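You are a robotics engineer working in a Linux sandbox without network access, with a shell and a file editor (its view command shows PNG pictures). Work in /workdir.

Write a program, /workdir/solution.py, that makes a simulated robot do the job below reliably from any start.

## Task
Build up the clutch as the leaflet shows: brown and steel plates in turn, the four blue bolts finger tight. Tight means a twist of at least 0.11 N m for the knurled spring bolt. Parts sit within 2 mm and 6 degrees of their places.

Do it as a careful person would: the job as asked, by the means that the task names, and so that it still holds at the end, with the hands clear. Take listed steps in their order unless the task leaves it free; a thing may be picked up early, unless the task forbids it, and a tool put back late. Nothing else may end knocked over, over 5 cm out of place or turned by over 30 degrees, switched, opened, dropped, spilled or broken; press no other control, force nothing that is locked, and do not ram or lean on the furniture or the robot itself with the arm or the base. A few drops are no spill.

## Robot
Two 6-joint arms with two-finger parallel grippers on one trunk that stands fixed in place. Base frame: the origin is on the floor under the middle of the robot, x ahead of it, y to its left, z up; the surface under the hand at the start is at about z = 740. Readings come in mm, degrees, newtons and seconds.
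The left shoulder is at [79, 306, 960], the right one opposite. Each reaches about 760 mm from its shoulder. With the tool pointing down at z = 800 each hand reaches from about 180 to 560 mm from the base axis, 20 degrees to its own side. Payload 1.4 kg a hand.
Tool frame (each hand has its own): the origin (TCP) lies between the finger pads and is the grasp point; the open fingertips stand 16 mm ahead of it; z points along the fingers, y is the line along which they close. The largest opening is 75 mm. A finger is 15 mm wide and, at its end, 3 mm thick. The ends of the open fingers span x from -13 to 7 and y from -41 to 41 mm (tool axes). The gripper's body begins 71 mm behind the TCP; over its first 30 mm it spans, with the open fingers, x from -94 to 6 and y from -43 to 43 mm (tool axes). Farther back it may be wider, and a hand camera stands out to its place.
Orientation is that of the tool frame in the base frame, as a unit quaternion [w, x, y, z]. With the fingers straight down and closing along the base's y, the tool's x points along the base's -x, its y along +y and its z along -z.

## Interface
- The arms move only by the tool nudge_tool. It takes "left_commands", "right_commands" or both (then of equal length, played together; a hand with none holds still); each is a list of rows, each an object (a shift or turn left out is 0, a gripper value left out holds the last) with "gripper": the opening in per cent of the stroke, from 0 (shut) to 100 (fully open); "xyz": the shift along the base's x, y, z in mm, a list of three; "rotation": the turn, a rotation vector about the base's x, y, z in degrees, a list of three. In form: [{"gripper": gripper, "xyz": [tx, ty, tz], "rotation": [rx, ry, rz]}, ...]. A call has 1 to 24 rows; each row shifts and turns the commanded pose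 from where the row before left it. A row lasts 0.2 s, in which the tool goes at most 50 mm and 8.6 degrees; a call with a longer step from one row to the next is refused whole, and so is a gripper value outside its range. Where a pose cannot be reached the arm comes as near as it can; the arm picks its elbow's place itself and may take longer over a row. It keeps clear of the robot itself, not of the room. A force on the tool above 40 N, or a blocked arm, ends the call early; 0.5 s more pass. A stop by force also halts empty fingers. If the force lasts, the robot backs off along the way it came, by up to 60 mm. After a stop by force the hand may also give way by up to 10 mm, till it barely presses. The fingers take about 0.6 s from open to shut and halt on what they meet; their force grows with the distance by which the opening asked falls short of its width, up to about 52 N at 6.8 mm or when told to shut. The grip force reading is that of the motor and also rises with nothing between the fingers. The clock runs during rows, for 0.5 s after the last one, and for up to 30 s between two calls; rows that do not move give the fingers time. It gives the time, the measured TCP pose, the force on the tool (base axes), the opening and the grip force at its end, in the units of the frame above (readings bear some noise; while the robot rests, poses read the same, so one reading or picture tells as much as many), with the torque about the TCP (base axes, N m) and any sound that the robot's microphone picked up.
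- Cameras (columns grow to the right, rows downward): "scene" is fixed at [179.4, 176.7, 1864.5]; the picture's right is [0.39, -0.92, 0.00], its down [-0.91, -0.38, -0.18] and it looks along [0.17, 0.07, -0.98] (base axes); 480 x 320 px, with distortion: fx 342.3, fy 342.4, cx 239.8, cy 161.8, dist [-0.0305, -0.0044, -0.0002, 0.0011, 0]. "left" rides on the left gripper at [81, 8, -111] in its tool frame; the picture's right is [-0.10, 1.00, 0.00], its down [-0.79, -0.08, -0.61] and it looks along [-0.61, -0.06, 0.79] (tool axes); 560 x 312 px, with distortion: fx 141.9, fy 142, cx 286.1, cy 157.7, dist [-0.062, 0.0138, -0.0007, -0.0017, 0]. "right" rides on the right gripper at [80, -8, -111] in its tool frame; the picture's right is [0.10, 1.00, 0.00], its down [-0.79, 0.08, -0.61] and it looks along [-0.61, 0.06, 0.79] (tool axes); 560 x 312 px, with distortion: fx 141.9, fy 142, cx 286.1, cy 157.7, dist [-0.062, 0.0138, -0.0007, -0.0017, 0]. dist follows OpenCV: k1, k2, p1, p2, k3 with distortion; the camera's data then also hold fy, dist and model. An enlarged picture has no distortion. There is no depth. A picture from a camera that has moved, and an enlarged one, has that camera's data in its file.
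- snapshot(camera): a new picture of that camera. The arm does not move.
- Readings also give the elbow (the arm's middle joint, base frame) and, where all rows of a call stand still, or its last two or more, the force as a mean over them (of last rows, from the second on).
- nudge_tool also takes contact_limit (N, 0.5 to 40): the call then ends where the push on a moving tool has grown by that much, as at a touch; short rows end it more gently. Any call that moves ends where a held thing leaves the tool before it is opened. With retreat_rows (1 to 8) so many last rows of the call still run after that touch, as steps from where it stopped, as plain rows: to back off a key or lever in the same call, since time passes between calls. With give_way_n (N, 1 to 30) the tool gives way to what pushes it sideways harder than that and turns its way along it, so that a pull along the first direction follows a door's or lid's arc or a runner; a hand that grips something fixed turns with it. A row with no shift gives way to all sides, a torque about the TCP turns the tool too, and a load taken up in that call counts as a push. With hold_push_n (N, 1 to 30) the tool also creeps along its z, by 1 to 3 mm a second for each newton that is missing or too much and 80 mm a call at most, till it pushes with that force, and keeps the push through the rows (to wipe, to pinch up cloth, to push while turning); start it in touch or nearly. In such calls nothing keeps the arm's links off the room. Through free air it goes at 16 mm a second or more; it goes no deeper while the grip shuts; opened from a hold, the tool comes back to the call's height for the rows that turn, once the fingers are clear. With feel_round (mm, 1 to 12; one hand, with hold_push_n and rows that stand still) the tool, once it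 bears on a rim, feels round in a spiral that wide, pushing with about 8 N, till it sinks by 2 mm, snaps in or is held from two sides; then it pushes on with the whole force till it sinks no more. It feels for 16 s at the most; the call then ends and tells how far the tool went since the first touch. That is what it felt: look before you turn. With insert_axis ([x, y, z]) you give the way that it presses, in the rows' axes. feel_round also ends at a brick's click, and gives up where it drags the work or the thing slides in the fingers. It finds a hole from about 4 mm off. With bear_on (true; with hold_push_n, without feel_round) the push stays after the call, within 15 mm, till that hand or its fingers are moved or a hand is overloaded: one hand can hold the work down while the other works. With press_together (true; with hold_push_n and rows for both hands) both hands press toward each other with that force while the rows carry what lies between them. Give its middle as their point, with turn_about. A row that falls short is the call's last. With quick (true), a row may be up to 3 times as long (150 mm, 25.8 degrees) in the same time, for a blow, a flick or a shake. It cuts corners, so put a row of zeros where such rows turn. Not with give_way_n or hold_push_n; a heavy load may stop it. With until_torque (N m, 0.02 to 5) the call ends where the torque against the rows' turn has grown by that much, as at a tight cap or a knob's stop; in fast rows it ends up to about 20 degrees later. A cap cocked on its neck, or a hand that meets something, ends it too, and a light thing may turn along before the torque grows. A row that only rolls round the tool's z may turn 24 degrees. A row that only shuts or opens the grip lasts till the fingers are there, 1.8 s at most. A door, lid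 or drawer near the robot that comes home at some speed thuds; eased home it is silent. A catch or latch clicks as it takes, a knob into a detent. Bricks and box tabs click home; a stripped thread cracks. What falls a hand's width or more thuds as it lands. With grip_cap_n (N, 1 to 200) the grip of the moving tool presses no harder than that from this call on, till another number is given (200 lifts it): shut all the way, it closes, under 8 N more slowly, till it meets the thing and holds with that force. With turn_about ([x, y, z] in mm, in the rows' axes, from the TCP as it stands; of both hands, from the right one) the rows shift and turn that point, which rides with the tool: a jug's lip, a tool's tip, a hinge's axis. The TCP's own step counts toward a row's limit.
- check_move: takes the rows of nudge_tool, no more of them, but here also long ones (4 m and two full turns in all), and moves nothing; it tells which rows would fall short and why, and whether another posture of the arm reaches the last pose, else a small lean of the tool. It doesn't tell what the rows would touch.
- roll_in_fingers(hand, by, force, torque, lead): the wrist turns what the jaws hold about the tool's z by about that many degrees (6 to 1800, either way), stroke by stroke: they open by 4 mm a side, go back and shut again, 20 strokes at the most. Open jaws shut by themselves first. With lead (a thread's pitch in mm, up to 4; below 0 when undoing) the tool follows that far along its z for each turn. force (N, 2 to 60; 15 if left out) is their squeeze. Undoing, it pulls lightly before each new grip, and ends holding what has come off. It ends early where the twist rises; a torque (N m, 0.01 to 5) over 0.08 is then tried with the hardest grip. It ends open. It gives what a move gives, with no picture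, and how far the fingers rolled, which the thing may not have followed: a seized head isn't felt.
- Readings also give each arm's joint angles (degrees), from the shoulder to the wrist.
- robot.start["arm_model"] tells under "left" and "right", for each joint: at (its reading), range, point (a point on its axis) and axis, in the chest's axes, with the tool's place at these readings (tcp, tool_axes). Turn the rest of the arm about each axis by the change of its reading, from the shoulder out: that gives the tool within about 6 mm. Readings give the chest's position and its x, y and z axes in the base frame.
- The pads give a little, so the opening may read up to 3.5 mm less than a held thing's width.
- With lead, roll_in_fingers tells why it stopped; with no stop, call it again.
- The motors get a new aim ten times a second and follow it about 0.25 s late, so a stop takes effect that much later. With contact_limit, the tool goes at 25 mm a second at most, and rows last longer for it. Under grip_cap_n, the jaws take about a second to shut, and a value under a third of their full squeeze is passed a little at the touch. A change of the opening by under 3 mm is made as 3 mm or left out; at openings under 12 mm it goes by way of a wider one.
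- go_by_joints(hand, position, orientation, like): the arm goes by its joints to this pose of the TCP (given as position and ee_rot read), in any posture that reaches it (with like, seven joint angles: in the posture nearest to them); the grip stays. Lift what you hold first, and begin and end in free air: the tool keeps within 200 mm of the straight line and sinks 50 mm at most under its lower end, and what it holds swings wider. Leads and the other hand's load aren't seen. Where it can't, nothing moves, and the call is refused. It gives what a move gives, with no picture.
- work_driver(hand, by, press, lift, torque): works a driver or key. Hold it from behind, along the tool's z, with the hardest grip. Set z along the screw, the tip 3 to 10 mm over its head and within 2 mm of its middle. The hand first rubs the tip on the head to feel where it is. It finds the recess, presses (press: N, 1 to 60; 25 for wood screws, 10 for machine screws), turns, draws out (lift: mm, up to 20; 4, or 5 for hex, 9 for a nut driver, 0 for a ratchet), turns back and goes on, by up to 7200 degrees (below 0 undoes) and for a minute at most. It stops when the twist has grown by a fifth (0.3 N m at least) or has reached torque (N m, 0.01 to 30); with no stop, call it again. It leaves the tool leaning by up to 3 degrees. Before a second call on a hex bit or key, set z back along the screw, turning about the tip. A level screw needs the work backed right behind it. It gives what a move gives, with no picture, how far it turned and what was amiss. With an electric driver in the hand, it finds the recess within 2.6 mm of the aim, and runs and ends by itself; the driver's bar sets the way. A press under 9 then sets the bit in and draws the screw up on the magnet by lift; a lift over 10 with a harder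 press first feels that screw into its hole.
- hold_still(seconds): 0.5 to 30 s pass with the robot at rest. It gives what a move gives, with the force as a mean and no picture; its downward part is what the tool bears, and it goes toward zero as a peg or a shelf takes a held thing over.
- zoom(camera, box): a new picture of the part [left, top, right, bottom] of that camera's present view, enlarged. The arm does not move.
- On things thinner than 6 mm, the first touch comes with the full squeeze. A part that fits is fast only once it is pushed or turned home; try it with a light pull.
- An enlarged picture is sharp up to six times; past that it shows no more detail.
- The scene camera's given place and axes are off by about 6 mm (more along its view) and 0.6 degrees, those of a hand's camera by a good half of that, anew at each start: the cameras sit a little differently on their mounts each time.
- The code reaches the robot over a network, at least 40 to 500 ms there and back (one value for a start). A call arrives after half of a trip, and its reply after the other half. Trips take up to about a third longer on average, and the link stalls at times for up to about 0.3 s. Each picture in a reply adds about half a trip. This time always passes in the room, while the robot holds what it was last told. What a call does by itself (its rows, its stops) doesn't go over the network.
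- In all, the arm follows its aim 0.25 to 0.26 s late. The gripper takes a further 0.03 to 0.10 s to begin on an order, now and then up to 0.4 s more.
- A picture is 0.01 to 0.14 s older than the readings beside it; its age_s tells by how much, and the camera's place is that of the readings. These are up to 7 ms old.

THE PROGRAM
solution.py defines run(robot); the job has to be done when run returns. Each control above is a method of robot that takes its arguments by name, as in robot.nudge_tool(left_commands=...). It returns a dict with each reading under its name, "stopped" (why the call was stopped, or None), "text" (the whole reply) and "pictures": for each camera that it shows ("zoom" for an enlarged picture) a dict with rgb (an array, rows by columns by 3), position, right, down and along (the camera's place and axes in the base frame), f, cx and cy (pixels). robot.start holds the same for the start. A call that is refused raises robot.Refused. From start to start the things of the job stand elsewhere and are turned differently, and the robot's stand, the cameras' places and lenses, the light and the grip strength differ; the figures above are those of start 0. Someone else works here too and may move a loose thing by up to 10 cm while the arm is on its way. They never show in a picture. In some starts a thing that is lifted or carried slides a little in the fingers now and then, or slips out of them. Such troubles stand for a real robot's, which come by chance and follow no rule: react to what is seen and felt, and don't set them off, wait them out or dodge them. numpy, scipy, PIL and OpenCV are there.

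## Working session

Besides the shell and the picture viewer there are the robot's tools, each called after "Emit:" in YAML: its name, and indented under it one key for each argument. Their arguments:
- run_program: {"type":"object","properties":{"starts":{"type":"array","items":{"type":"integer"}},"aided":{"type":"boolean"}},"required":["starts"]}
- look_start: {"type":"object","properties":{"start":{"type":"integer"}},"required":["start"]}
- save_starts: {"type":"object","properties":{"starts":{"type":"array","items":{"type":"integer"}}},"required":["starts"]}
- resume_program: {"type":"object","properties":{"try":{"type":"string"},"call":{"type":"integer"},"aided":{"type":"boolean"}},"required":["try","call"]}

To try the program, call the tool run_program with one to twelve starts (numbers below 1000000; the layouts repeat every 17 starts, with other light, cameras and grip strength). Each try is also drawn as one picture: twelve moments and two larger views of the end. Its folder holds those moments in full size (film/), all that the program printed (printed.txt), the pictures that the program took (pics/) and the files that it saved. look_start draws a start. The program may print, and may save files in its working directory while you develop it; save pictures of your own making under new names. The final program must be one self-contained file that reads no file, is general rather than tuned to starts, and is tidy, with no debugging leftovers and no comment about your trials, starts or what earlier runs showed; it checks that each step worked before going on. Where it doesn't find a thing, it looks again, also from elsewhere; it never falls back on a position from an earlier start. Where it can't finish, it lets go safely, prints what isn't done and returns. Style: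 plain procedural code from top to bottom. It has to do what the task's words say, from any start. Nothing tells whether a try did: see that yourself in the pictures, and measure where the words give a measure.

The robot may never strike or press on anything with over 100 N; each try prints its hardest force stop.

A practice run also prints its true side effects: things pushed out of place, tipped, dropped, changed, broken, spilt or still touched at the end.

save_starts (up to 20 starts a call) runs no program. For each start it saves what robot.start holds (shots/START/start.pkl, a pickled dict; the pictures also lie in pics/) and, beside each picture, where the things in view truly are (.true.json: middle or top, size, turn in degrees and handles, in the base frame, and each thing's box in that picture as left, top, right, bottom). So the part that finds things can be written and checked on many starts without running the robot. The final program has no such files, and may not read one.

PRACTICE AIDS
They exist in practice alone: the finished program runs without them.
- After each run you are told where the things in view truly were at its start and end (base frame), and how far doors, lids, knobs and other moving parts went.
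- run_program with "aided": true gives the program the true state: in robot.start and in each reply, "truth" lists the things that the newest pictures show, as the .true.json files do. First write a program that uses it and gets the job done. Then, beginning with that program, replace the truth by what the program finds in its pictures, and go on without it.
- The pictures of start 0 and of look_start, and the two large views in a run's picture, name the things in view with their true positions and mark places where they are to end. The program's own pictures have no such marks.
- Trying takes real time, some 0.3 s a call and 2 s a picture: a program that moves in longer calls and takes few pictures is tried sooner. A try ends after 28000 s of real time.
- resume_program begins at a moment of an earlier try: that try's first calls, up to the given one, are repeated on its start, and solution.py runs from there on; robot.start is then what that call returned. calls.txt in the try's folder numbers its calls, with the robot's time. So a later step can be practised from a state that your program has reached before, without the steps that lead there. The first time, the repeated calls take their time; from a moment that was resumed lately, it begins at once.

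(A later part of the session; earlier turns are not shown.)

```bash
cd /workdir && cat /tmp/p3.txt | tail -40; ps aux | grep python | head; ls; cat final.sh build.sh
```

```text
16 7s 36 fails: []
4 11s 38 fails: ['pre11 [664.0, -54.0] t13']
2 8s 37 fails: []
14 8s 38 fails: []
9 9s 37 fails: []
15 8s 37 fails: []
13 9s 38 fails: []
0 21s 36 fails: []
1 32s 38 fails: []
3 39s 35 fails: []
5 40s 37 fails: []
6 32s 35 fails: []
7 14s 38 fails: []
8 8s 37 fails: []
10 24s 37 fails: []
11 29s 36 fails: []
12 10s 37 fails: []
agent    16663  0.0  0.0   4320  2616 ?        S    05:35   0:00 grep python
build.sh
explore_lib.py
final.sh
old
pics
runs
shots
solution.py
src
start0
tools
#!/bin/bash
# builds the clean program from src (no dev hooks)
cd /workdir; cat $(ls src/[a-y]*_*.py | LC_ALL=C sort) | grep -vE '^\s*(say|draw|trouble_hook|done_hook)\(' > /tmp/final.py; python3 tools/lint.py /tmp/final.py
#!/bin/bash
# usage: build.sh extra files...  (concatenates $(ls src/[a-y]*_*.py | LC_ALL=C sort), dev hooks and the given files into solution.py)
cd /workdir; cat $(ls src/[a-y]*_*.py | LC_ALL=C sort) src/z_dev.py "$@" > solution.py; python3 -c "import ast;ast.parse(open('solution.py').read())"
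```

```bash
cd /workdir && wc -l src/*.py && cat src/j_main.py
```

```text
    86 src/a_geom.py
   268 src/b_edges.py
    47 src/c_arm.py
   294 src/d_shapes.py
   175 src/e_motion.py
   102 src/f_look.py
   285 src/g_find.py
   166 src/ga_fallen.py
   615 src/h_handle.py
   115 src/ha_seat.py
   162 src/i_bolts.py
   108 src/j_main.py
    64 src/z_dev.py
  2487 total


# ---------------------------------------------------------------- the job

MOST_TROUBLES = 10
MOST_ACTIONS = 30


def recover(bot):
    """After a trouble: lifts the hands clear, and makes sure of where the basket and the green tray stand."""
    for hand in SIDE:
        if bot["pose"][hand][2, 3] < CARRY_HEIGHT + 10:
            if not bot["held"][hand] and bot["opening"][hand] > 4:
                send(bot, hand, [grip_row(bot["opening"][hand] + 6)])
            lift(bot, hand, max(20.0, CARRY_HEIGHT + 25 - bot["pose"][hand][2, 3]))
    check_landmarks(bot)


def fetch(bot, name, spot, troubles):
    """Takes the next part of this kind: into the builder's hand, or else to a place where the builder can take it."""
    plan = pick(bot, *whereabouts(bot, name, troubles), basket_target(bot, KINDS[name], spot))
    if plan["target"] is None:
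        lay_down(bot, plan["hand"])
    elif not plan["target"]["guided"]:
        set_down(bot, plan["hand"], plan["target"])


def let_go_over(bot, spot):
    """Whether the part in work has left the fingers over this spot of the basket."""
    if bot["loose"] is None:
        return False
    return np.linalg.norm((bot["loose"] - apply(locate(bot, "basket"), [*spot, 0]))[:2]) < 30


def finish(bot, name, spot, height, troubles):
    """Tells whether the part that was let go over its seat sits there, after pressing or turning it home."""
    if apart(bot["pose"][BUILDER], locate(bot, "basket")) > 140:
        watch_from(bot, BUILDER, locate(bot, "basket")[:2, 3], 60)
    if name == "bolt":
        head = find_head(bot, spot)
        if head is None:
            return False
        tighten(bot, spot, head, troubles)
    return settle(bot, name, spot, height)


def build_in(bot, name, spot, height, errors):
    """Does one step of the leaflet, and tells whether it is done."""
    troubles, shaken, tries_with_grip = 0, False, 0
    bot["failed grips"] = []
    for _ in range(MOST_ACTIONS):
        try:
            if shaken:
                recover(bot)
                shaken = False
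            holder = next((hand for hand in SIDE if bot["held"][hand]), None)
            tries_with_grip = tries_with_grip + 1 if holder else 0
            if holder and bot["held"][holder]["for basket"] and tries_with_grip % 4 in (1, 2):
                set_part(bot, BUILDER, basket_target(bot, KINDS[name], spot))
            elif holder:
                put_away(bot, holder)
            elif let_go_over(bot, spot) and finish(bot, name, spot, height, troubles):
                bot["loose"] = None
                return True
            else:
                fetch(bot, name, spot, troubles)
        except errors as trouble:
            print(f"{name}: {trouble}")
            trouble_hook(bot, name, trouble)
            troubles, shaken = troubles + 1, True
            if troubles > MOST_TROUBLES:
                break
    return False


def withdraw(bot, errors):
    """Puts down what the hands hold and takes them clear."""
    for hand in SIDE:
        for attempt in range(6):
            try:
                if attempt or bot["steps"]:
                    recover(bot)
                if bot["held"][hand]:
                    put_away(bot, hand)
                park(bot, hand)
                break
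            except errors as trouble:
                print(f"{hand} hand: {trouble}")


def build(bot, errors):
    while bot["steps"] and build_in(bot, *bot["steps"][0], errors):
        name, spot, height = bot["steps"].pop(0)
        bot["solids"] += [(spot, inner, outer, low + height, high + height)
                          for _, inner, outer, low, high in KINDS[name]["solids"]]
        done_hook(bot, name, spot)
    withdraw(bot, errors)
    if bot["steps"]:
        print("Not built in:", ", ".join(step[0] for step in bot["steps"]))
    else:
        print("The clutch is built up and its four bolts are tight.")


def run(robot):
    bot, errors = connect(robot), (RuntimeError, ValueError, LookupError, cv2.error, robot.Refused)
    for hand in SIDE:
        calibrate_mount(bot, hand)
    build(bot, errors)
```

```bash
cd /workdir && diff -r old/src_C src | head -400
```

```text
diff -r old/src_C/b_edges.py src/b_edges.py
85c85,86
< # A view is an undistorted picture: its image, focal length, centre, the camera's pose, and a test for covered points.
---
> # A view is an undistorted picture: its image, focal length, centre, the camera's pose, a test for covered points,
> # and the colour that grey has in it.
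106a108,112
> def colours_at(view, points):
>     """The colours of these points, without the picture's colour cast."""
>     return sample(view["image"], project(view, points)[None])[0] / view["grey"]
> 
> 
124c130
<             "slopes": {}}
---
>             "grey": view["grey"], "slopes": {}}
diff -r old/src_C/e_motion.py src/e_motion.py
36c36,37
<            "vacated": [], "failed grips": [], "steps": list(STEPS), "loose": None, "first scene": None}
---
>            "vacated": [], "failed grips": [], "steps": list(STEPS), "loose": None, "first scene": None,
>            "grey": np.ones(3)}
diff -r old/src_C/f_look.py src/f_look.py
50c50
<     return {"image": picture["rgb"], "f": float(picture["f"]),
---
>     return {"image": picture["rgb"], "f": float(picture["f"]), "grey": bot["grey"],
diff -r old/src_C/g_find.py src/g_find.py
6c6,8
< TABLE_LOOKOUTS = [(BUILDER, (360, 160)), (HELPER, (450, -100)), (BUILDER, (400, 520)), (BUILDER, (550, 120))]
---
> LANDMARKS = ["basket", "green tray"]
> TABLE_LOOKOUTS = [(BUILDER, (300, 60)), (HELPER, (300, -60)), (BUILDER, (400, 520)), (HELPER, (450, -100)),
>                   (BUILDER, (550, 120))]
60,61c62,64
< def right_metal(view, kind, T):
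<     """The bearing and the washer are alike but for the bearing's brass, which glare may hide on its face."""
---
> def right_metal(view, kind, T, mirrored=0.0):
>     """The bearing and the washer are alike but for the bearing's brass, which glare may hide on its face.
>     mirrored: how much of a brass tint the wall may have from what the ring lies on."""
65,67c68,71
<     points = apply(T, np.vstack([arc(radius, kind["top"], ANY, step=3) for radius in (7, 9.5, 12)] + [wall])[:, :3])
<     red, _, blue = sample(view["image"], project(view, points)[None])[0].T
<     return kind["brass"] == (np.percentile((red - blue) / (red + blue + 20) * ~view["hidden"](points), 85) > 0.13)
---
>     points = apply(T, np.vstack([wall] + [arc(radius, kind["top"], ANY, step=3) for radius in (7, 9.5, 12)])[:, :3])
>     red, _, blue = colours_at(view, points).T
>     tint = (red - blue) / (red + blue + 20) - mirrored * (np.arange(len(points)) < len(wall))
>     return kind["brass"] == (np.percentile(tint * ~view["hidden"](points), 85) > 0.1)
73c77
<     red, green, blue = sample(view["image"], project(view, points)[None])[0].T
---
>     red, green, blue = colours_at(view, points).T
216a221,224
> def known(bot, names):
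>     return all(bot["places"][name] for name in names)
> 
> 
218,219c226,229
<     """Looks for the large things, with the scene camera and then with the hands, till one of this kind is found."""
<     spots = spots_round((480, 0), 800)
---
>     """Looks for the large things till one of this kind and the landmarks are found: with the scene camera, then from
>     one lookout after another.  There the scene camera looks again first, as the parked arm may have been in its way."""
>     unchecked, lookouts = not known(bot, LANDMARKS), [(None, "scene", None)]
>     lookouts += [(hand, camera, point) for hand, point in TABLE_LOOKOUTS for camera in ("scene", hand)]
222c232,236
<     for camera, point in [("scene", None)] + TABLE_LOOKOUTS:
---
>     for hand, camera, point in lookouts:
>         if camera == hand:
>             see_landmark(bot, hand, "basket", 45)
>         elif hand:
>             watch_from(bot, hand, np.array(point, float))
225,233c239,244
<         if camera in SIDE:
<             watch_from(bot, camera, np.array(point, float))
<             see_landmark(bot, camera, "basket", 45)
<         survey(bot, camera, names, spots if point is None else spots_round(point, 330),
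<                name if "width" in KINDS[name] else None)
<         if camera == "scene" and "green tray" in names and bot["places"]["green tray"] and bot["places"]["basket"]:
<             check_tray(bot)
<         if bot["places"][name]:
<             return
---
>         spots = spots_round(point, 450) if camera == hand else spots_round((480, 0), 800)
>         survey(bot, camera, names, spots, name if "width" in KINDS[name] else None)
>         if known(bot, LANDMARKS + [name]):
>             break
>     if unchecked and known(bot, LANDMARKS):
>         check_tray(bot)
266c277
<     for name in [name for name in ("basket", "green tray") if bot["places"][name]]:
---
>     for name in [name for name in LANDMARKS if bot["places"][name]]:
diff -r old/src_C/ga_fallen.py src/ga_fallen.py
51,53c51,53
<     known = [(name, T) for name in KINDS for T in bot["places"][name] if "width" in KINDS[name]]
<     known += [(name, locate(bot, "basket") @ flat(*spot, height)) for name, spot, height in built_steps(bot)]
<     misses = [np.linalg.norm(np.cross(middle_of(KINDS[name], T) - eye, ray)) for name, T in known
---
>     things = [(name, T) for name in KINDS for T in bot["places"][name] if "width" in KINDS[name]]
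>     things += [(name, locate(bot, "basket") @ flat(*spot, height)) for name, spot, height in built_steps(bot)]
>     misses = [np.linalg.norm(np.cross(middle_of(KINDS[name], T) - eye, ray)) for name, T in things
62c62
<         red, _, blue = sample(view["image"], project(view, points)[None])[0].astype(float).T
---
>         red, _, blue = colours_at(view, points).T
68c68
<     colours = sample(view["image"], project(view, points)[None])[0].astype(float)
---
>     colours = colours_at(view, points)
109a110,120
> def behind_arms(bot, points):
>     """Which points an arm may hide from the scene camera."""
>     eye, balls = bot["pose"]["scene"][:3, 3], []
>     for hand in SIDE:
>         joints = [shoulder(hand) - [0, 0, 150], shoulder(hand), bot["reply"][hand + "_elbow"],
>                   *apply(bot["pose"][hand], [-TCP, CAMERA_BODY, [0, 0, 0]])]
>         balls += [np.linspace(a, b, 7) for a, b in zip(joints, joints[1:])]
>     rays = (points - eye) / np.linalg.norm(points - eye, axis=1, keepdims=True)
>     return (np.linalg.norm(np.cross(rays[:, None], np.vstack(balls) - eye), axis=2) < 65).any(1)
> 
> 
116c127
<     return ((np.abs(ratio).max(2) > 0.15).mean(1) > 0.08) | view["hidden"](spots + [0, 0, 8])
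---
>     return ((np.abs(ratio).max(2) > 0.15).mean(1) > 0.08) | view["hidden"](spots + [0, 0, 8]) | behind_arms(bot, spots)
diff -r old/src_C/h_handle.py src/h_handle.py
151c151
<     return min([name for name in ("basket", "green tray") if bot["places"][name]],
---
>     return min([name for name in LANDMARKS if bot["places"][name]],
232c232
<     nearer = EASY_REACH if part["fallen"] else distance_from(BUILDER, place) - 30
---
>     nearer = np.inf if part["fallen"] else distance_from(BUILDER, place) - 30
235a236
>     any_stand.sort(key=lambda stand: part["fallen"] and distance_from(BUILDER, stand["place"]) > EASY_REACH)
237c238
<     routes += [(hand, stand) for stand in any_stand[:4] for hand in SIDE]
---
>     routes += [(hand, stand) for stand in any_stand for hand in SIDE]
358c359
<                if other in SMALL_PARTS and all(apart(T, known) > 14 for known in taken)]
---
>                if other in SMALL_PARTS and all(apart(T, pose) > 14 for pose in taken)]
458c459,460
<     for landmark, wider in [(first, 0), (first, 35)] + [("basket", 40)] * (first != "basket"):
---
>     others = [(other, 40) for other in LANDMARKS if other != first and not target["guided"]]
>     for landmark, wider in [(first, 0), (first, 35)] + others:
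566,568c568,572
<     """Sets the held part on a stand.  The pressure plate hides much of the landmark, so it is set down by feel."""
<     name = bot["held"][hand]["part"]["name"]
<     if name == "pressure plate":
---
>     """Sets the held part on a stand.  The pressure plate hides much of the landmark, so it is set down by feel, and so
>     is any plate after a first try has failed."""
>     held = bot["held"][hand]
>     name = held["part"]["name"]
>     if name == "pressure plate" or name not in SMALL_PARTS and held["ways tried"]:
570c574
<         see_target(bot, hand, stand)
---
>         see_landmark(bot, hand, stand["landmark"], 12)
diff -r old/src_C/ha_seat.py src/ha_seat.py
4a5,7
> MIRRORED = {"washer": 0.14}
> 
> 
16a20,26
> def learn_grey(bot, view):
>     """Takes the colour cast from the top of the basket's bare hub."""
>     hub = apply(bot["shift"][BUILDER] @ locate(bot, "basket"), arc(41.8, HUB_TOP, ANY)[:, :3])
>     colours = sample(view["image"], project(view, hub)[None])[0] + 10
>     bot["grey"] = np.clip(np.median(colours / colours[:, 1:2], axis=0), 0.8, 1.25)
> 
> 
31c41
<     return share > part["sure"] - doubt and on_seat(off) and right_metal(view, part, pose)
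---
>     return share > part["sure"] - doubt and on_seat(off) and right_metal(view, part, pose, MIRRORED.get(name, 0.0))
41c51
<     found = [pair for T in guesses for pair in shifted_poses(view, visible(view, part["bare"], T), T, 12, 1)]
---
>     starts = [pair for T in guesses for pair in shifted_poses(view, visible(view, part["bare"], T), T, 12, 1)]
43c53
<             for _, T in sorted(found, key=lambda pair: -pair[0])[:12]]
---
>             for _, T in sorted(starts, key=lambda pair: -pair[0])[:12]]
47c57,58
<     return inv(seat) @ pose if share > part["sure"] - 0.15 and right_metal(view, part, pose) else None
---
>     found = share > part["sure"] - 0.15 and right_metal(view, part, pose, MIRRORED.get(name, 0.0))
>     return inv(seat) @ pose if found else None
93a105,106
>             if name == "steel plate":
>                 learn_grey(bot, view)
```

```bash
cd /workdir; cat /tmp/mock.py | head -120; nproc
```

```text
# control-flow test with an ideal kinematic robot and ideal vision
import sys; LAY=[int(a) for a in sys.argv[1:]]; sys.argv=sys.argv[:1]; exec(open('/tmp/p1.py').read().split("if __name__")[0])
from scipy.spatial.transform import Rotation
import pickle
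class R:
    Refused=KeyError
    def __init__(s):
        s.start=pickle.load(open('/workdir/shots/0/start.pkl','rb')); s.r={k:v for k,v in s.start.items() if k!='pictures'}; s.r.update(stopped=None,text=''); s.n=0; s.width=0; s.tw=0
    def nudge_tool(s,left_commands=None,right_commands=None,**o):
        s.n+=1; s.r=dict(s.r)
        for h,rows in (('left',left_commands),('right',right_commands)):
            assert rows is None or len(rows)<=24
            for row in rows or []:
                assert np.linalg.norm(row.get('xyz',[0]))<=50 and np.linalg.norm(row.get('rotation',[0]))<=8.6
                s.r[h+'_position']=list(np.add(s.r[h+'_position'],row.get('xyz',0)))
                w,x,y,z=s.r[h+'_ee_rot']; q=(Rotation.from_rotvec(row.get('rotation',[0,0,0]),degrees=True)*Rotation.from_quat([x,y,z,w])).as_quat(); s.r[h+'_ee_rot']=[q[3],*q[:3]]
                if 'gripper' in row: s.r[h+'_opening']=row['gripper']*.75 or s.width-1
        s.r['left_moment']=[0,0,0.3*(o.get('grip_cap_n')==40)]; s.r['left_wrist_force']=[0,0,0]
        return s.r
    def hold_still(s,seconds): return s.r
for lay in LAY:
    robot=R(); G['say']=lambda *a: print(*a) if a[0] in('stroke','lay') else None
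    bot=G['connect'](robot); L=layout(lay); bot['places']=L['places']
    def see_landmark(b,h,n,r,more=None): return {'x':1}
    def look_round(b,h,part,place): robot.width=part['width']; return part,place,[],True
    H={'h':72.6}
    def bolt_height(b,post,g): return float(np.clip(g[0] if len(g)==3 else 72.6,66,73))
    G.update(see_landmark=see_landmark,look=lambda *a:{'camera':np.eye(4)},look_round=look_round,search=lambda v,s,p,*a:(p,1.0),check_held=lambda *a:None,bolt_height=bolt_height,sits=lambda *a:True,
             done_hook=lambda *a:None,trouble_hook=lambda b,n,t:print('TROUBLE',repr(t)),fit_landmark=lambda *a:(None,None))
    if lay%2==0:
        sp=G['set_part']; cnt={'n':0}
        def failing(b,h,t):
            cnt['n']+=1
            if 3<=cnt['n']<=7 or 22<=cnt['n']<=25: raise RuntimeError('mock')
            return sp(b,h,t)
        G['set_part']=failing
        G['seek_fallen']=lambda b,n,p,r:(G['fallen_parts'](n,0)[0],flat(*b['loose'][:2],744))
    t=time.time(); G['build'](bot,(RuntimeError,)); print(lay,robot.n,time.time()-t)
    if lay%2==0: G['set_part']=sp
2
```

```bash
cd /workdir && ./build.sh && (timeout 400 python3 /tmp/mock.py 9 2>&1 | tail -8) & (cd /workdir; sleep 2; timeout 400 python3 /tmp/mock.py 16 2>&1 | tail -22); wait
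```

```text
    t=time.time(); G['build'](bot,(RuntimeError,)); print(lay,robot.n,time.time()-t)
                   ~~~~~~~~~~^^^^^^^^^^^^^^^^^^^^^
  File "j_main", line 92, in build
  File "j_main", line 62, in build_in
  File "j_main", line 44, in finish
  File "ha_seat", line 106, in settle
  File "ha_seat", line 23, in learn_grey
KeyError: 'image'
Traceback (most recent call last):
  File "/tmp/mock.py", line 38, in <module>
    t=time.time(); G['build'](bot,(RuntimeError,)); print(lay,robot.n,time.time()-t)
                   ~~~~~~~~~~^^^^^^^^^^^^^^^^^^^^^
  File "j_main", line 92, in build
  File "j_main", line 62, in build_in
  File "j_main", line 44, in finish
  File "ha_seat", line 106, in settle
  File "ha_seat", line 23, in learn_grey
KeyError: 'image'
```

```bash
cd /workdir && cat src/g_find.py src/ha_seat.py
```

```text
# ---------------------------------------------------------------- finding things on the table
# A lookout is a hand and the point over which it holds its camera: spread over the table, or round the green tray.

LANDMARKS = ["basket", "green tray"]
TABLE_LOOKOUTS = [(BUILDER, (300, 60)), (HELPER, (300, -60)), (BUILDER, (400, 520)), (HELPER, (450, -100)),
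                  (BUILDER, (550, 120))]
TRAY_LOOKOUTS = [(BUILDER, (0, 0)), (BUILDER, (-30, 0)), (BUILDER, (60, 130)), (BUILDER, (90, -130)),
                 (HELPER, (90, -100)), (BUILDER, (200, 0))]


def middle_of(kind, T):
    return apply(T, [0, 0, (kind["low"] + kind["top"]) / 2])


def spots_round(middle, radius):
    """A grid of points that covers a disc of the table, as far as the arms can work there."""
    steps = np.arange(-radius, radius + 1, 16.0)
    spots = np.array([[middle[0] + x, middle[1] + y, TABLE] for x in steps for y in steps if np.hypot(x, y) <= radius])
    return spots[(spots[:, 0] > 150) & (spots[:, 0] < 820)]


def cells_of(spots, eye, fineness, widest):
    """Splits the spots till each group looks small from the eye; gives each group's middle and half width."""
    low, high = spots.min(0), spots.max(0)
    middle, half = (low + high) / 2, (high - low).max() / 2 + 8
    if half < np.clip(fineness * np.linalg.norm(eye - middle), 9.0, widest):
        return [(middle, half)]
    side = spots[:, np.argmax(high - low)] < middle[np.argmax(high - low)]
    return cells_of(spots[side], eye, fineness, widest) + cells_of(spots[~side], eye, fineness, widest)


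def proposals(view, kind, shift, spots, attitudes):
    """The (likeness, pose) pairs near the spots where the picture looks like the kind in one of these attitudes."""
    eye, big = view["camera"][:3, 3], kind["radius"] > 30
    detail = 0.5 if not big else 1.5 if kind["fallen"] else 1.0
    height = np.mean([middle_of(kind, attitude)[2] for attitude in attitudes])
    spots = spots[in_picture(view, project(view, apply(shift, spots)))]
    if not len(spots):
        return []
    found, (fineness, widest) = [], (0.065, 150) if big else (0.12, 42)
    for middle, half in cells_of(spots, apply(inv(shift), eye), fineness, widest):
        patch = close_up(view, apply(shift, middle + [0, 0, height]),
                         1.4 * half + kind["radius"] + kind["top"] / 2 + 12, detail)
        for higher in (-14, 0, 14) if big and len(attitudes) == 1 and np.linalg.norm(eye - middle) < 350 else (0,):
            for attitude in attitudes:
                level, turned = shift @ frame(middle + attitude[:3, 3] + [0, 0, higher]), frame(R=attitude[:3, :3])
                edges = kind["rough"](apply(inv(level @ turned), eye))
                for likeness, pose in shifted_poses(patch, edges, level @ turned, 1.4 * half / detail, 4, 1.5):
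                    point, origin = apply(inv(level), [pose[:3, 3], eye])
                    point = origin + (point - origin) * origin[2] / (origin[2] - point[2])
                    if np.abs(point).max() < half + 6 and likeness > 0.08:
                        found.append((likeness, level @ frame(point) @ turned))
    poses = []
    for likeness, T in sorted(found, key=lambda pair: -pair[0]):
        if all(np.linalg.norm((T - other)[:3, 3]) > min(kind["radius"], 22) + 4 for _, other in poses):
            poses.append((likeness, T))
    return poses


def right_metal(view, kind, T, mirrored=0.0):
    """The bearing and the washer are alike but for the bearing's brass, which glare may hide on its face.
    mirrored: how much of a brass tint the wall may have from what the ring lies on."""
    if "brass" not in kind:
        return True
    wall = near_arc(13, kind["top"] / 2, ANY, apply(inv(T), view["camera"][:3, 3]))
    points = apply(T, np.vstack([wall] + [arc(radius, kind["top"], ANY, step=3) for radius in (7, 9.5, 12)])[:, :3])
    red, _, blue = colours_at(view, points).T
    tint = (red - blue) / (red + blue + 20) - mirrored * (np.arange(len(points)) < len(wall))
    return kind["brass"] == (np.percentile(tint * ~view["hidden"](points), 85) > 0.1)


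def green_inside(view, T):
    """Whether most of the floor of a tray at T is green."""
    points = apply(T, [[x, y, 4] for x in range(-60, 61, 15) for y in range(-100, 101, 20)])
    red, green, blue = colours_at(view, points).T
    return (green > 1.1 * np.maximum(red, blue)).mean() > 0.5


def examine(view, kind, guess):
    """The pose of a kind that may stand near the guess, and the share of its outline that shows there."""
    distance = np.linalg.norm((guess - view["camera"])[:3, 3])
    patch = close_up(view, middle_of(kind, guess), kind["radius"] + kind["top"] / 2 + 14,
                     max(0.3, distance / view["f"]))
    if "tilt" in kind:
        starts = [guess @ flat(0, 0, 0, yaw) for yaw in kind["yaws"]]
        T, share = max([search(patch, kind["shape"], T, resting(T, 4, 0.3, 10), 4, enough=0.8, deep=False)
                        for T in starts], key=lambda fit: fit[1])
    else:
        tilt = 8 if kind["fallen"] else 1.5
        T, share = search(patch, kind["shape"], guess, (8, 8, 5, tilt, tilt, 10), 4, kind["yaws"], 0.88)
    shown = edges_in_view(view, T, visible(view, kind["shape"], T))[0]
    whole = len(shown) > 0.4 * len(kind["shape"](apply(inv(T), view["camera"][:3, 3])))
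    likely = green_inside(view, T) if kind["name"] == "green tray" else right_metal(patch, kind, T)
    return T, share if whole and likely else 0.0


def built_steps(bot):
    return STEPS[:len(STEPS) - len(bot["steps"])]


def wanted(bot, name):
    """How many of a kind should still stand on the table."""
    return 1 if "width" not in KINDS[name] else sum(step[0] == name for step in bot["steps"])


def find(bot, camera, view, names, spots, sought=None):
    """The things of these kinds that the picture shows near the spots, as (name, pose) in the frame of the readings.
    Of the sought kind a doubtful one is given if there is no sure one, unless a closer look has ruled it out."""
    shift, fits = bot["shift"][camera], []
    for name in [name for name in names if wanted(bot, name)]:
        upright = [flat(0, 0, KINDS[name]["rest"])]
        for _, guess in proposals(view, KINDS[name], shift, spots, upright)[:wanted(bot, name) + 4]:
            built_in = any(apart(shift @ place, guess) < 60 for place in bot["places"]["basket"])
            if name == "basket" or not built_in:
                pose, share = examine(view, KINDS[name], guess)
                fits.append((share - KINDS[name]["sure"], name, pose))
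    things = []
    for margin, name, pose in sorted(fits, key=lambda fit: -fit[0]):
        count = sum(other == name for other, _ in things)
        alone = all(apart(pose, T) > 14 or "green tray" in (name, other) for other, T in things)
        ruled_out = any(apart(shift @ T, pose) < 14 for other, T in bot["mistaken"] if other == name)
        worth_a_look = name == sought and margin > -0.2 and not count and not ruled_out
        if alone and count < wanted(bot, name) and (margin > 0 or worth_a_look):
            things.append((name, pose))
    say('  find', camera, {n[:8]: (sum(t[0] == n for t in things), sorted([round(m + KINDS[n]['sure'], 2) for m, o, _ in fits if o == n])[::-1][:wanted(bot, n) + 1]) for n in names if wanted(bot, n)})
    return things


def note(bot, name, place):
    """Keeps a thing's place, in place of an older one near it; the one nearest to the builder comes first."""
    others = [T for T in bot["places"][name] if apart(T, place) > max(14, KINDS[name]["radius"])]
    places = (others + [place])[-wanted(bot, name):]
    bot["places"][name] = sorted(places, key=lambda T: distance_from(BUILDER, T))


def forget(bot, name, place):
    bot["places"][name] = sorted(bot["places"][name], key=lambda T: apart(T, place))[1:]


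def rule_out(bot, part, place):
    """Keeps in mind that a part is not to be had at a place."""
    bot["mistaken"].append((part["name"], place))
    if not part["fallen"]:
        forget(bot, part["name"], place)


def survey(bot, camera, names, spots, sought):
    """Notes where the camera finds things of these kinds."""
    view = panorama(bot, camera, apply(bot["shift"][camera], np.vstack([spots, spots + [0, 0, 60]])))
    if camera == "scene" and not bot["first scene"]:
        bot["first scene"] = view
    for name, pose in find(bot, camera, view, names, spots, sought) if view else []:
        place = inv(bot["shift"][camera]) @ pose
        note(bot, name, flat(*place[:2, 3], TABLE + KINDS[name]["rest"], yaw_of(place)))


def fit_landmark(bot, camera, name, radius, more=np.zeros((0, 3))):
    """A picture of the basket or the green tray, and its pose there; None in place of the pose if it isn't seen."""
    guess = bot["shift"][camera] @ bot["places"][name][0]
    if name == "basket":
        shape, points = partial(basket_shape, solids=bot["solids"]), outline(guess, 62 + radius, 48, 72)
    else:
        shape = near_tray_shape
        points = apply(guess, [[x * (70 + radius), y * (110 + radius), 6] for x in (-1, 0, 1) for y in (-1, 0, 1)])
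    view = look(bot, camera, np.vstack([points, more]))
    view["hidden"] = covering(bot, camera, with_basket=name != "basket")
    spread = (8, 8, 8, 3, 3, 3)
    yaws = (0,) if radius < 20 else (0, -5, 5) if radius < 45 else (0, -6, 6, -12, 12, -18, 18)
    pose, share = search(view, shape, guess, spread, radius, yaws, 0.75 if name == "basket" else 0.95)
    tops = [(KINDS[part]["shape"], flat(*spot, height)) for part, spot, height in built_steps(bot)
            if part in ("pressure plate", "bolt")]
    if name == "basket" and tops and share < 0.75:
        start = search(view, partial(shape, tops=tops), guess, spread, radius, yaws, 0.75)[0]
        pose, share = max((pose, share), refit(view, shape, start, spread, first=(4, 3)), key=lambda fit: fit[1])
    shown = in_picture(view, project(view, apply(pose, shape(apply(inv(pose), view["camera"][:3, 3]))[:, :3]))).mean()
    draw(view, shape, pose, share, name)
    say('   ' + name, share, (log6(inv(guess) @ pose).round(2).tolist(), round(shown, 2)) if radius > 12 or share < 0.6 else '')
    return view, pose if share > 0.55 and shown > (0.4 if share > 0.8 else 0.6) else None


def see_landmark(bot, hand, name, radius, more=np.zeros((0, 3))):
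    """Looks at the basket or the green tray, to learn how this hand now sees the room.  Gives the picture, or None."""
    view, pose = fit_landmark(bot, hand, name, radius, more) if bot["places"][name] else (None, None)
    if pose is None:
        return None
    bot["shift"][hand] = bot["last shift"][hand, name] = pose @ inv(bot["places"][name][0])
    return {**view, "hidden": covering(bot, hand)}


def see_basket(bot, radius, more=np.zeros((0, 3))):
    view = see_landmark(bot, BUILDER, "basket", radius, more) or see_landmark(bot, BUILDER, "basket", 45, more)
    if view is None:
        raise RuntimeError("the basket is lost from sight")
    return view


def watch_from(bot, hand, point, lower=0.0):
    """Brings the hand's camera to where it looks down on a point of the table."""
    park(bot, OTHER[hand])
    heading = np.clip(bearing_of(point, shoulder(hand)), -45, 45)
    distance = np.linalg.norm(point[:2] - shoulder(hand)[:2])
    lean = np.clip((distance - 330) / 8, 0, 25)
    reach = np.clip(distance - 40 - 1.5 * lean, 300, 510)
    travel(bot, hand, frame(shoulder(hand) + polar(reach, heading, -30 - lower), tool_rotation(heading, lean)), 0)


def check_tray(bot):
    """A low scene camera may misplace the shallow green tray, so the builder's camera checks it by the basket."""
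    noted = bot["places"]["green tray"][0]
    watch_from(bot, BUILDER, noted[:2, 3])
    pose = fit_landmark(bot, BUILDER, "green tray", 70)[1] if see_landmark(bot, BUILDER, "basket", 45) else None
    if pose is not None:
        seen = inv(bot["shift"][BUILDER]) @ pose
        say('   tray check', log6(inv(noted) @ seen))
        if apart(seen, noted) > 4 or abs(yaw_of(inv(noted) @ seen)) > 1.5:
            bot["places"]["green tray"] = [flat(*seen[:2, 3], TABLE, yaw_of(seen))]


def known(bot, names):
    return all(bot["places"][name] for name in names)


def survey_table(bot, name):
    """Looks for the large things till one of this kind and the landmarks are found: with the scene camera, then from
    one lookout after another.  There the scene camera looks again first, as the parked arm may have been in its way."""
    unchecked, lookouts = not known(bot, LANDMARKS), [(None, "scene", None)]
    lookouts += [(hand, camera, point) for hand, point in TABLE_LOOKOUTS for camera in ("scene", hand)]
    for hand in SIDE:
        park(bot, hand)
    for hand, camera, point in lookouts:
        if camera == hand:
            see_landmark(bot, hand, "basket", 45)
        elif hand:
            watch_from(bot, hand, np.array(point, float))
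        names = [other for other in KINDS
                 if other not in SMALL_PARTS and len(bot["places"][other]) < wanted(bot, other)]
        spots = spots_round(point, 450) if camera == hand else spots_round((480, 0), 800)
        survey(bot, camera, names, spots, name if "width" in KINDS[name] else None)
        if known(bot, LANDMARKS + [name]):
            break
    if unchecked and known(bot, LANDMARKS):
        check_tray(bot)


def survey_tray(bot, name):
    """Looks for the small parts on and round the green tray, from side after side, till one of this kind is seen."""
    for hand, aside in TRAY_LOOKOUTS:
        middle = locate(bot, "green tray")[:2, 3]
        watch_from(bot, hand, middle + aside)
        tray_gone = not see_landmark(bot, hand, "green tray", 45) and see_landmark(bot, hand, "basket", 45)
        names = SMALL_PARTS + ["green tray"] * bool(tray_gone)
        survey(bot, hand, names, spots_round(middle + np.array([40, 0]), 290 if any(aside) else 230), name)
        if bot["places"][name]:
            return


def survey_for(bot, name):
    """The places of the things of this kind; they are looked for if none is known."""
    if not bot["places"][name]:
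        (survey_tray if name in SMALL_PARTS else survey_table)(bot, name)
    return bot["places"][name]


def locate(bot, name):
    """The place of the nearest thing of this kind."""
    if not survey_for(bot, name):
        raise RuntimeError(f"no {name} is to be seen")
    return bot["places"][name][0]


def check_landmarks(bot):
    """The scene camera tells whether the basket or the green tray has been moved across its line of sight."""
    for hand in SIDE:
        park(bot, hand)
    for name in [name for name in LANDMARKS if bot["places"][name]]:
        old, eye, seen = bot["places"][name][0], bot["pose"]["scene"][:3, 3], fit_landmark(bot, "scene", name, 110)[1]
        if seen is not None:
            ray = (seen[:3, 3] - eye) / np.linalg.norm(seen[:3, 3] - eye)
            say('   landmark', name, np.linalg.norm(np.cross(old[:3, 3] - eye, ray)), yaw_of(inv(old) @ seen))
            if np.linalg.norm(np.cross(old[:3, 3] - eye, ray)) > 14 or abs(yaw_of(inv(old) @ seen)) > 6:
                bot["places"][name] = [flat(*(eye + ray * (TABLE - eye[2]) / ray[2]), yaw_of(seen))]
                bot["last shift"] = {}
                bot["shift"].update(dict.fromkeys(SIDE, np.eye(4)))


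# ---------------------------------------------------------------- checking that a part sits

MIRRORED = {"washer": 0.14}


def tipped(direction, angle):
    """A turn that raises the side toward `direction`."""
    return exp6(np.r_[0, 0, 0, polar(angle, direction - 90)])


def see_seat(bot, name, spot, height):
    """A picture of the basket from the builder's hand, and the part's seat in it."""
    part, basket = KINDS[name], locate(bot, "basket")
    view = see_basket(bot, 12, outline(bot["shift"][BUILDER] @ basket, 40, height, height + part["top"] + 12))
    return view, bot["shift"][BUILDER] @ basket @ flat(*spot, height)


def learn_grey(bot, view):
    """Takes the colour cast from the top of the basket's bare hub."""
    hub = apply(bot["shift"][BUILDER] @ locate(bot, "basket"), arc(41.8, HUB_TOP, ANY)[:, :3])
    colours = sample(view["image"], project(view, hub)[None])[0] + 10
    bot["grey"] = np.clip(np.median(colours / colours[:, 1:2], axis=0), 0.8, 1.25)


def on_seat(off):
    """Whether a pose, given in its seat's frame, is level and at the seat's height."""
    return abs(off[2, 3]) < 1.7 and tilt_of(off) < 2.5


def sits(view, name, seat, doubt):
    """Whether the picture shows the part level on its seat, with this much less of its outline than a sure find."""
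    part = KINDS[name]
    fits = [refit(view, part["bare"], seat @ flat(0, 0, 0, yaw), (0.7, 0.7, 1, 1, 1, 2), first=(5, 4))
            for yaw in ((0,) if part["period"] else part["yaws"])]
    pose, share = max(fits, key=lambda fit: fit[1])
    off = inv(seat) @ pose
    draw(view, part["bare"], pose, share, name)
    say('SEAT', name, share, log6(off))
    return share > part["sure"] - doubt and on_seat(off) and right_metal(view, part, pose, MIRRORED.get(name, 0.0))


def hang_of(view, name, seat):
    """The pose, in its seat's frame, of a part that hangs on its guide; None if the picture shows no such part."""
    part = KINDS[name]
    room = max(8.0, part["mouth"] + 2 - (seat[2, 3] - TABLE))
    steepest = 12 if part["radius"] > 30 else 36 if part["top"] < 5 else 9
    guesses = [seat @ flat(0, 0, rise) @ tipped(direction, angle) for rise in np.linspace(2, room, int(room / 5) + 2)
               for angle in np.linspace(0, steepest, 4) for direction in range(0, 360 if angle else 1, 45)]
    starts = [pair for T in guesses for pair in shifted_poses(view, visible(view, part["bare"], T), T, 12, 1)]
    fits = [refit(view, part["bare"], T, (2, 2, 4, 5, 5, 3), first=(9, 6, 5))
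            for _, T in sorted(starts, key=lambda pair: -pair[0])[:12]]
    pose, share = max(fits, key=lambda fit: fit[1], default=(seat, 0.0))
    draw(view, part["bare"], pose, share, name)
    say('HANG', name, share, log6(inv(seat) @ pose))
    found = share > part["sure"] - 0.15 and right_metal(view, part, pose, MIRRORED.get(name, 0.0))
    return inv(seat) @ pose if found else None


def press_home(bot, name, spot, height, hang):
    """Presses with the shut fingertips on the high side of a part that hangs."""
    part, hand = KINDS[name], BUILDER
    seat = locate(bot, "basket") @ flat(*spot, height)
    high = bearing_of(-hang[:3, 2])
    tips = {"tip": 0.0, "touch": 0.05, "offset": 0.0}
    _, inner, outer, _, top = max(part["solids"], key=lambda solid: solid[2])
    radius = 0.0 if outer < 5 else max(outer - 7, (inner + outer) / 2 + 0.5, 0.8 * outer)
    options = []
    for aside in range(-180, 180, 15):
        point = apply(hang, hang[:3, :3].T @ polar(radius, high + aside) + [0, 0, top])
        site = site_at(bot, hand, seat @ flat(*point[:2], max(top, point[2] - 8)), 0.0)
        lower = radius * np.sin(np.radians(tilt_of(hang))) * (1 - np.cos(np.radians(aside)))
        for lean in range(8, 53, 8) if lower < 0.3 * radius * np.sin(np.radians(tilt_of(hang))) + 0.5 else ():
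            options += [(cost + lean + 40 * lower, lean, turn, tuple(point))
                        for turn, cost in turn_costs(hand, site, grasp_pose(tips, 0, lean), 15).items()]
    cost, lean, turn, point = min(options)
    say('tamp', cost, lean, turn, np.array(point), high, tilt_of(hang))
    if cost > OUT_OF_REACH:
        raise RuntimeError(f"the {name} hangs out of reach")
    touch = seat @ frame(point) @ grasp_pose(tips, turn, lean)
    over = max(12.0, POST_TOP + 4 - height - point[2])
    travel(bot, hand, raised(bot["shift"][hand] @ touch, over + 15), 0)

    def sight():
        see_seat(bot, name, spot, height)
        return {"goal": bot["shift"][hand] @ touch, "up": bot["shift"][hand][:3, 2],
                "point": [FINGER_FRONT, 0, FINGER_END]}

    seen = steer(bot, hand, sight, 4.0, over, 1.4, (-2.5, 2.5))
    sent, depth = bot["pose"][hand], -miss_of(bot, hand, seen)[1]
    while depth < min(point[2] - top + 5, 20) and (bot["pose"][hand] - sent)[2, 3] < 7:
        lower = raised(sent, -4, seen["up"])
        move(bot, hand, [(lower, 2)], origin=sent)
        sent, depth = lower, depth + 4
        say('   press', depth, (bot["pose"][hand] - sent)[:3, 3], bot['reply'][hand + '_wrist_force'])
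    lift(bot, hand, 60, seen["up"], sent)


def settle(bot, name, spot, height):
    """Sees to it that the part that was let go sits.  Tells whether it does."""
    for attempt in range(5):
        view, seat = see_seat(bot, name, spot, height)
        if sits(view, name, seat, 0.12 + 0.02 * attempt):
            if name == "steel plate":
                learn_grey(bot, view)
            return True
        hang = hang_of(view, name, seat)
        if hang is None or on_seat(hang):
            watch_from(bot, BUILDER, seat[:2, 3] + [(0, 0), (0, 90), (0, -90)][attempt % 3], 60)
        elif KINDS[name]["period"] and abs(wrap(yaw_of(hang), KINDS[name]["period"])) > 4 and hang[2, 3] > 6:
            break
        else:
            press_home(bot, name, spot, height, hang)
    return False
```

```bash
cd /workdir && sed -i 's/sits=lambda \*a:True,/sits=lambda *a:True,learn_grey=lambda *a:None,/' /tmp/mock.py && ./build.sh && (timeout 500 python3 /tmp/mock.py 9 2>&1 | tail -8) & (cd /workdir; sleep 3; timeout 500 python3 /tmp/mock.py 16 2>&1 | tail -22); wait; grep -n "def sample" -A8 /workdir/src/b_edges.py
```

```text
brown plate: mock
TROUBLE RuntimeError('mock')
brown plate: mock
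TROUBLE RuntimeError('mock')
steel plate: the steel plate is out of reach
TROUBLE RuntimeError('the steel plate is out of reach')
steel plate: the steel plate is out of reach
TROUBLE RuntimeError('the steel plate is out of reach')
Traceback (most recent call last):
  File "/tmp/mock.py", line 38, in <module>
    t=time.time(); G['build'](bot,(RuntimeError,)); print(lay,robot.n,time.time()-t)
                   ~~~~~~~~~~^^^^^^^^^^^^^^^^^^^^^
  File "j_main", line 92, in build
  File "j_main", line 66, in build_in
  File "j_main", line 21, in fetch
  File "ga_fallen", line 162, in whereabouts
  File "g_find", line 262, in survey_for
  File "g_find", line 240, in survey_table
  File "g_find", line 151, in survey
  File "f_look", line 75, in panorama
  File "f_look", line 48, in enlarged
AttributeError: 'R' object has no attribute 'zoom'
stroke 62 48 64 64
bolt: tight, with twists of 0.30 and 0.30 N m
stroke 62 44 68 68
bolt: tight, with twists of 0.30 and 0.30 N m
stroke 62 52 56 56
bolt: tight, with twists of 0.30 and 0.30 N m
The clutch is built up and its four bolts are tight.
9 535 17.195003032684326
102:def sample(image, pixels):
103-    shape = pixels.shape[:-1]
104-    grid = pixels.reshape(shape[0], -1, 2).astype(np.float32)
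105-    return cv2.remap(image, grid, None, cv2.INTER_LINEAR, borderMode=cv2.BORDER_REPLICATE).reshape(*shape, -1)
106-
107-
108-def colours_at(view, points):
109-    """The colours of these points, without the picture's colour cast."""
110-    return sample(view["image"], project(view, points)[None])[0] / view["grey"]
```

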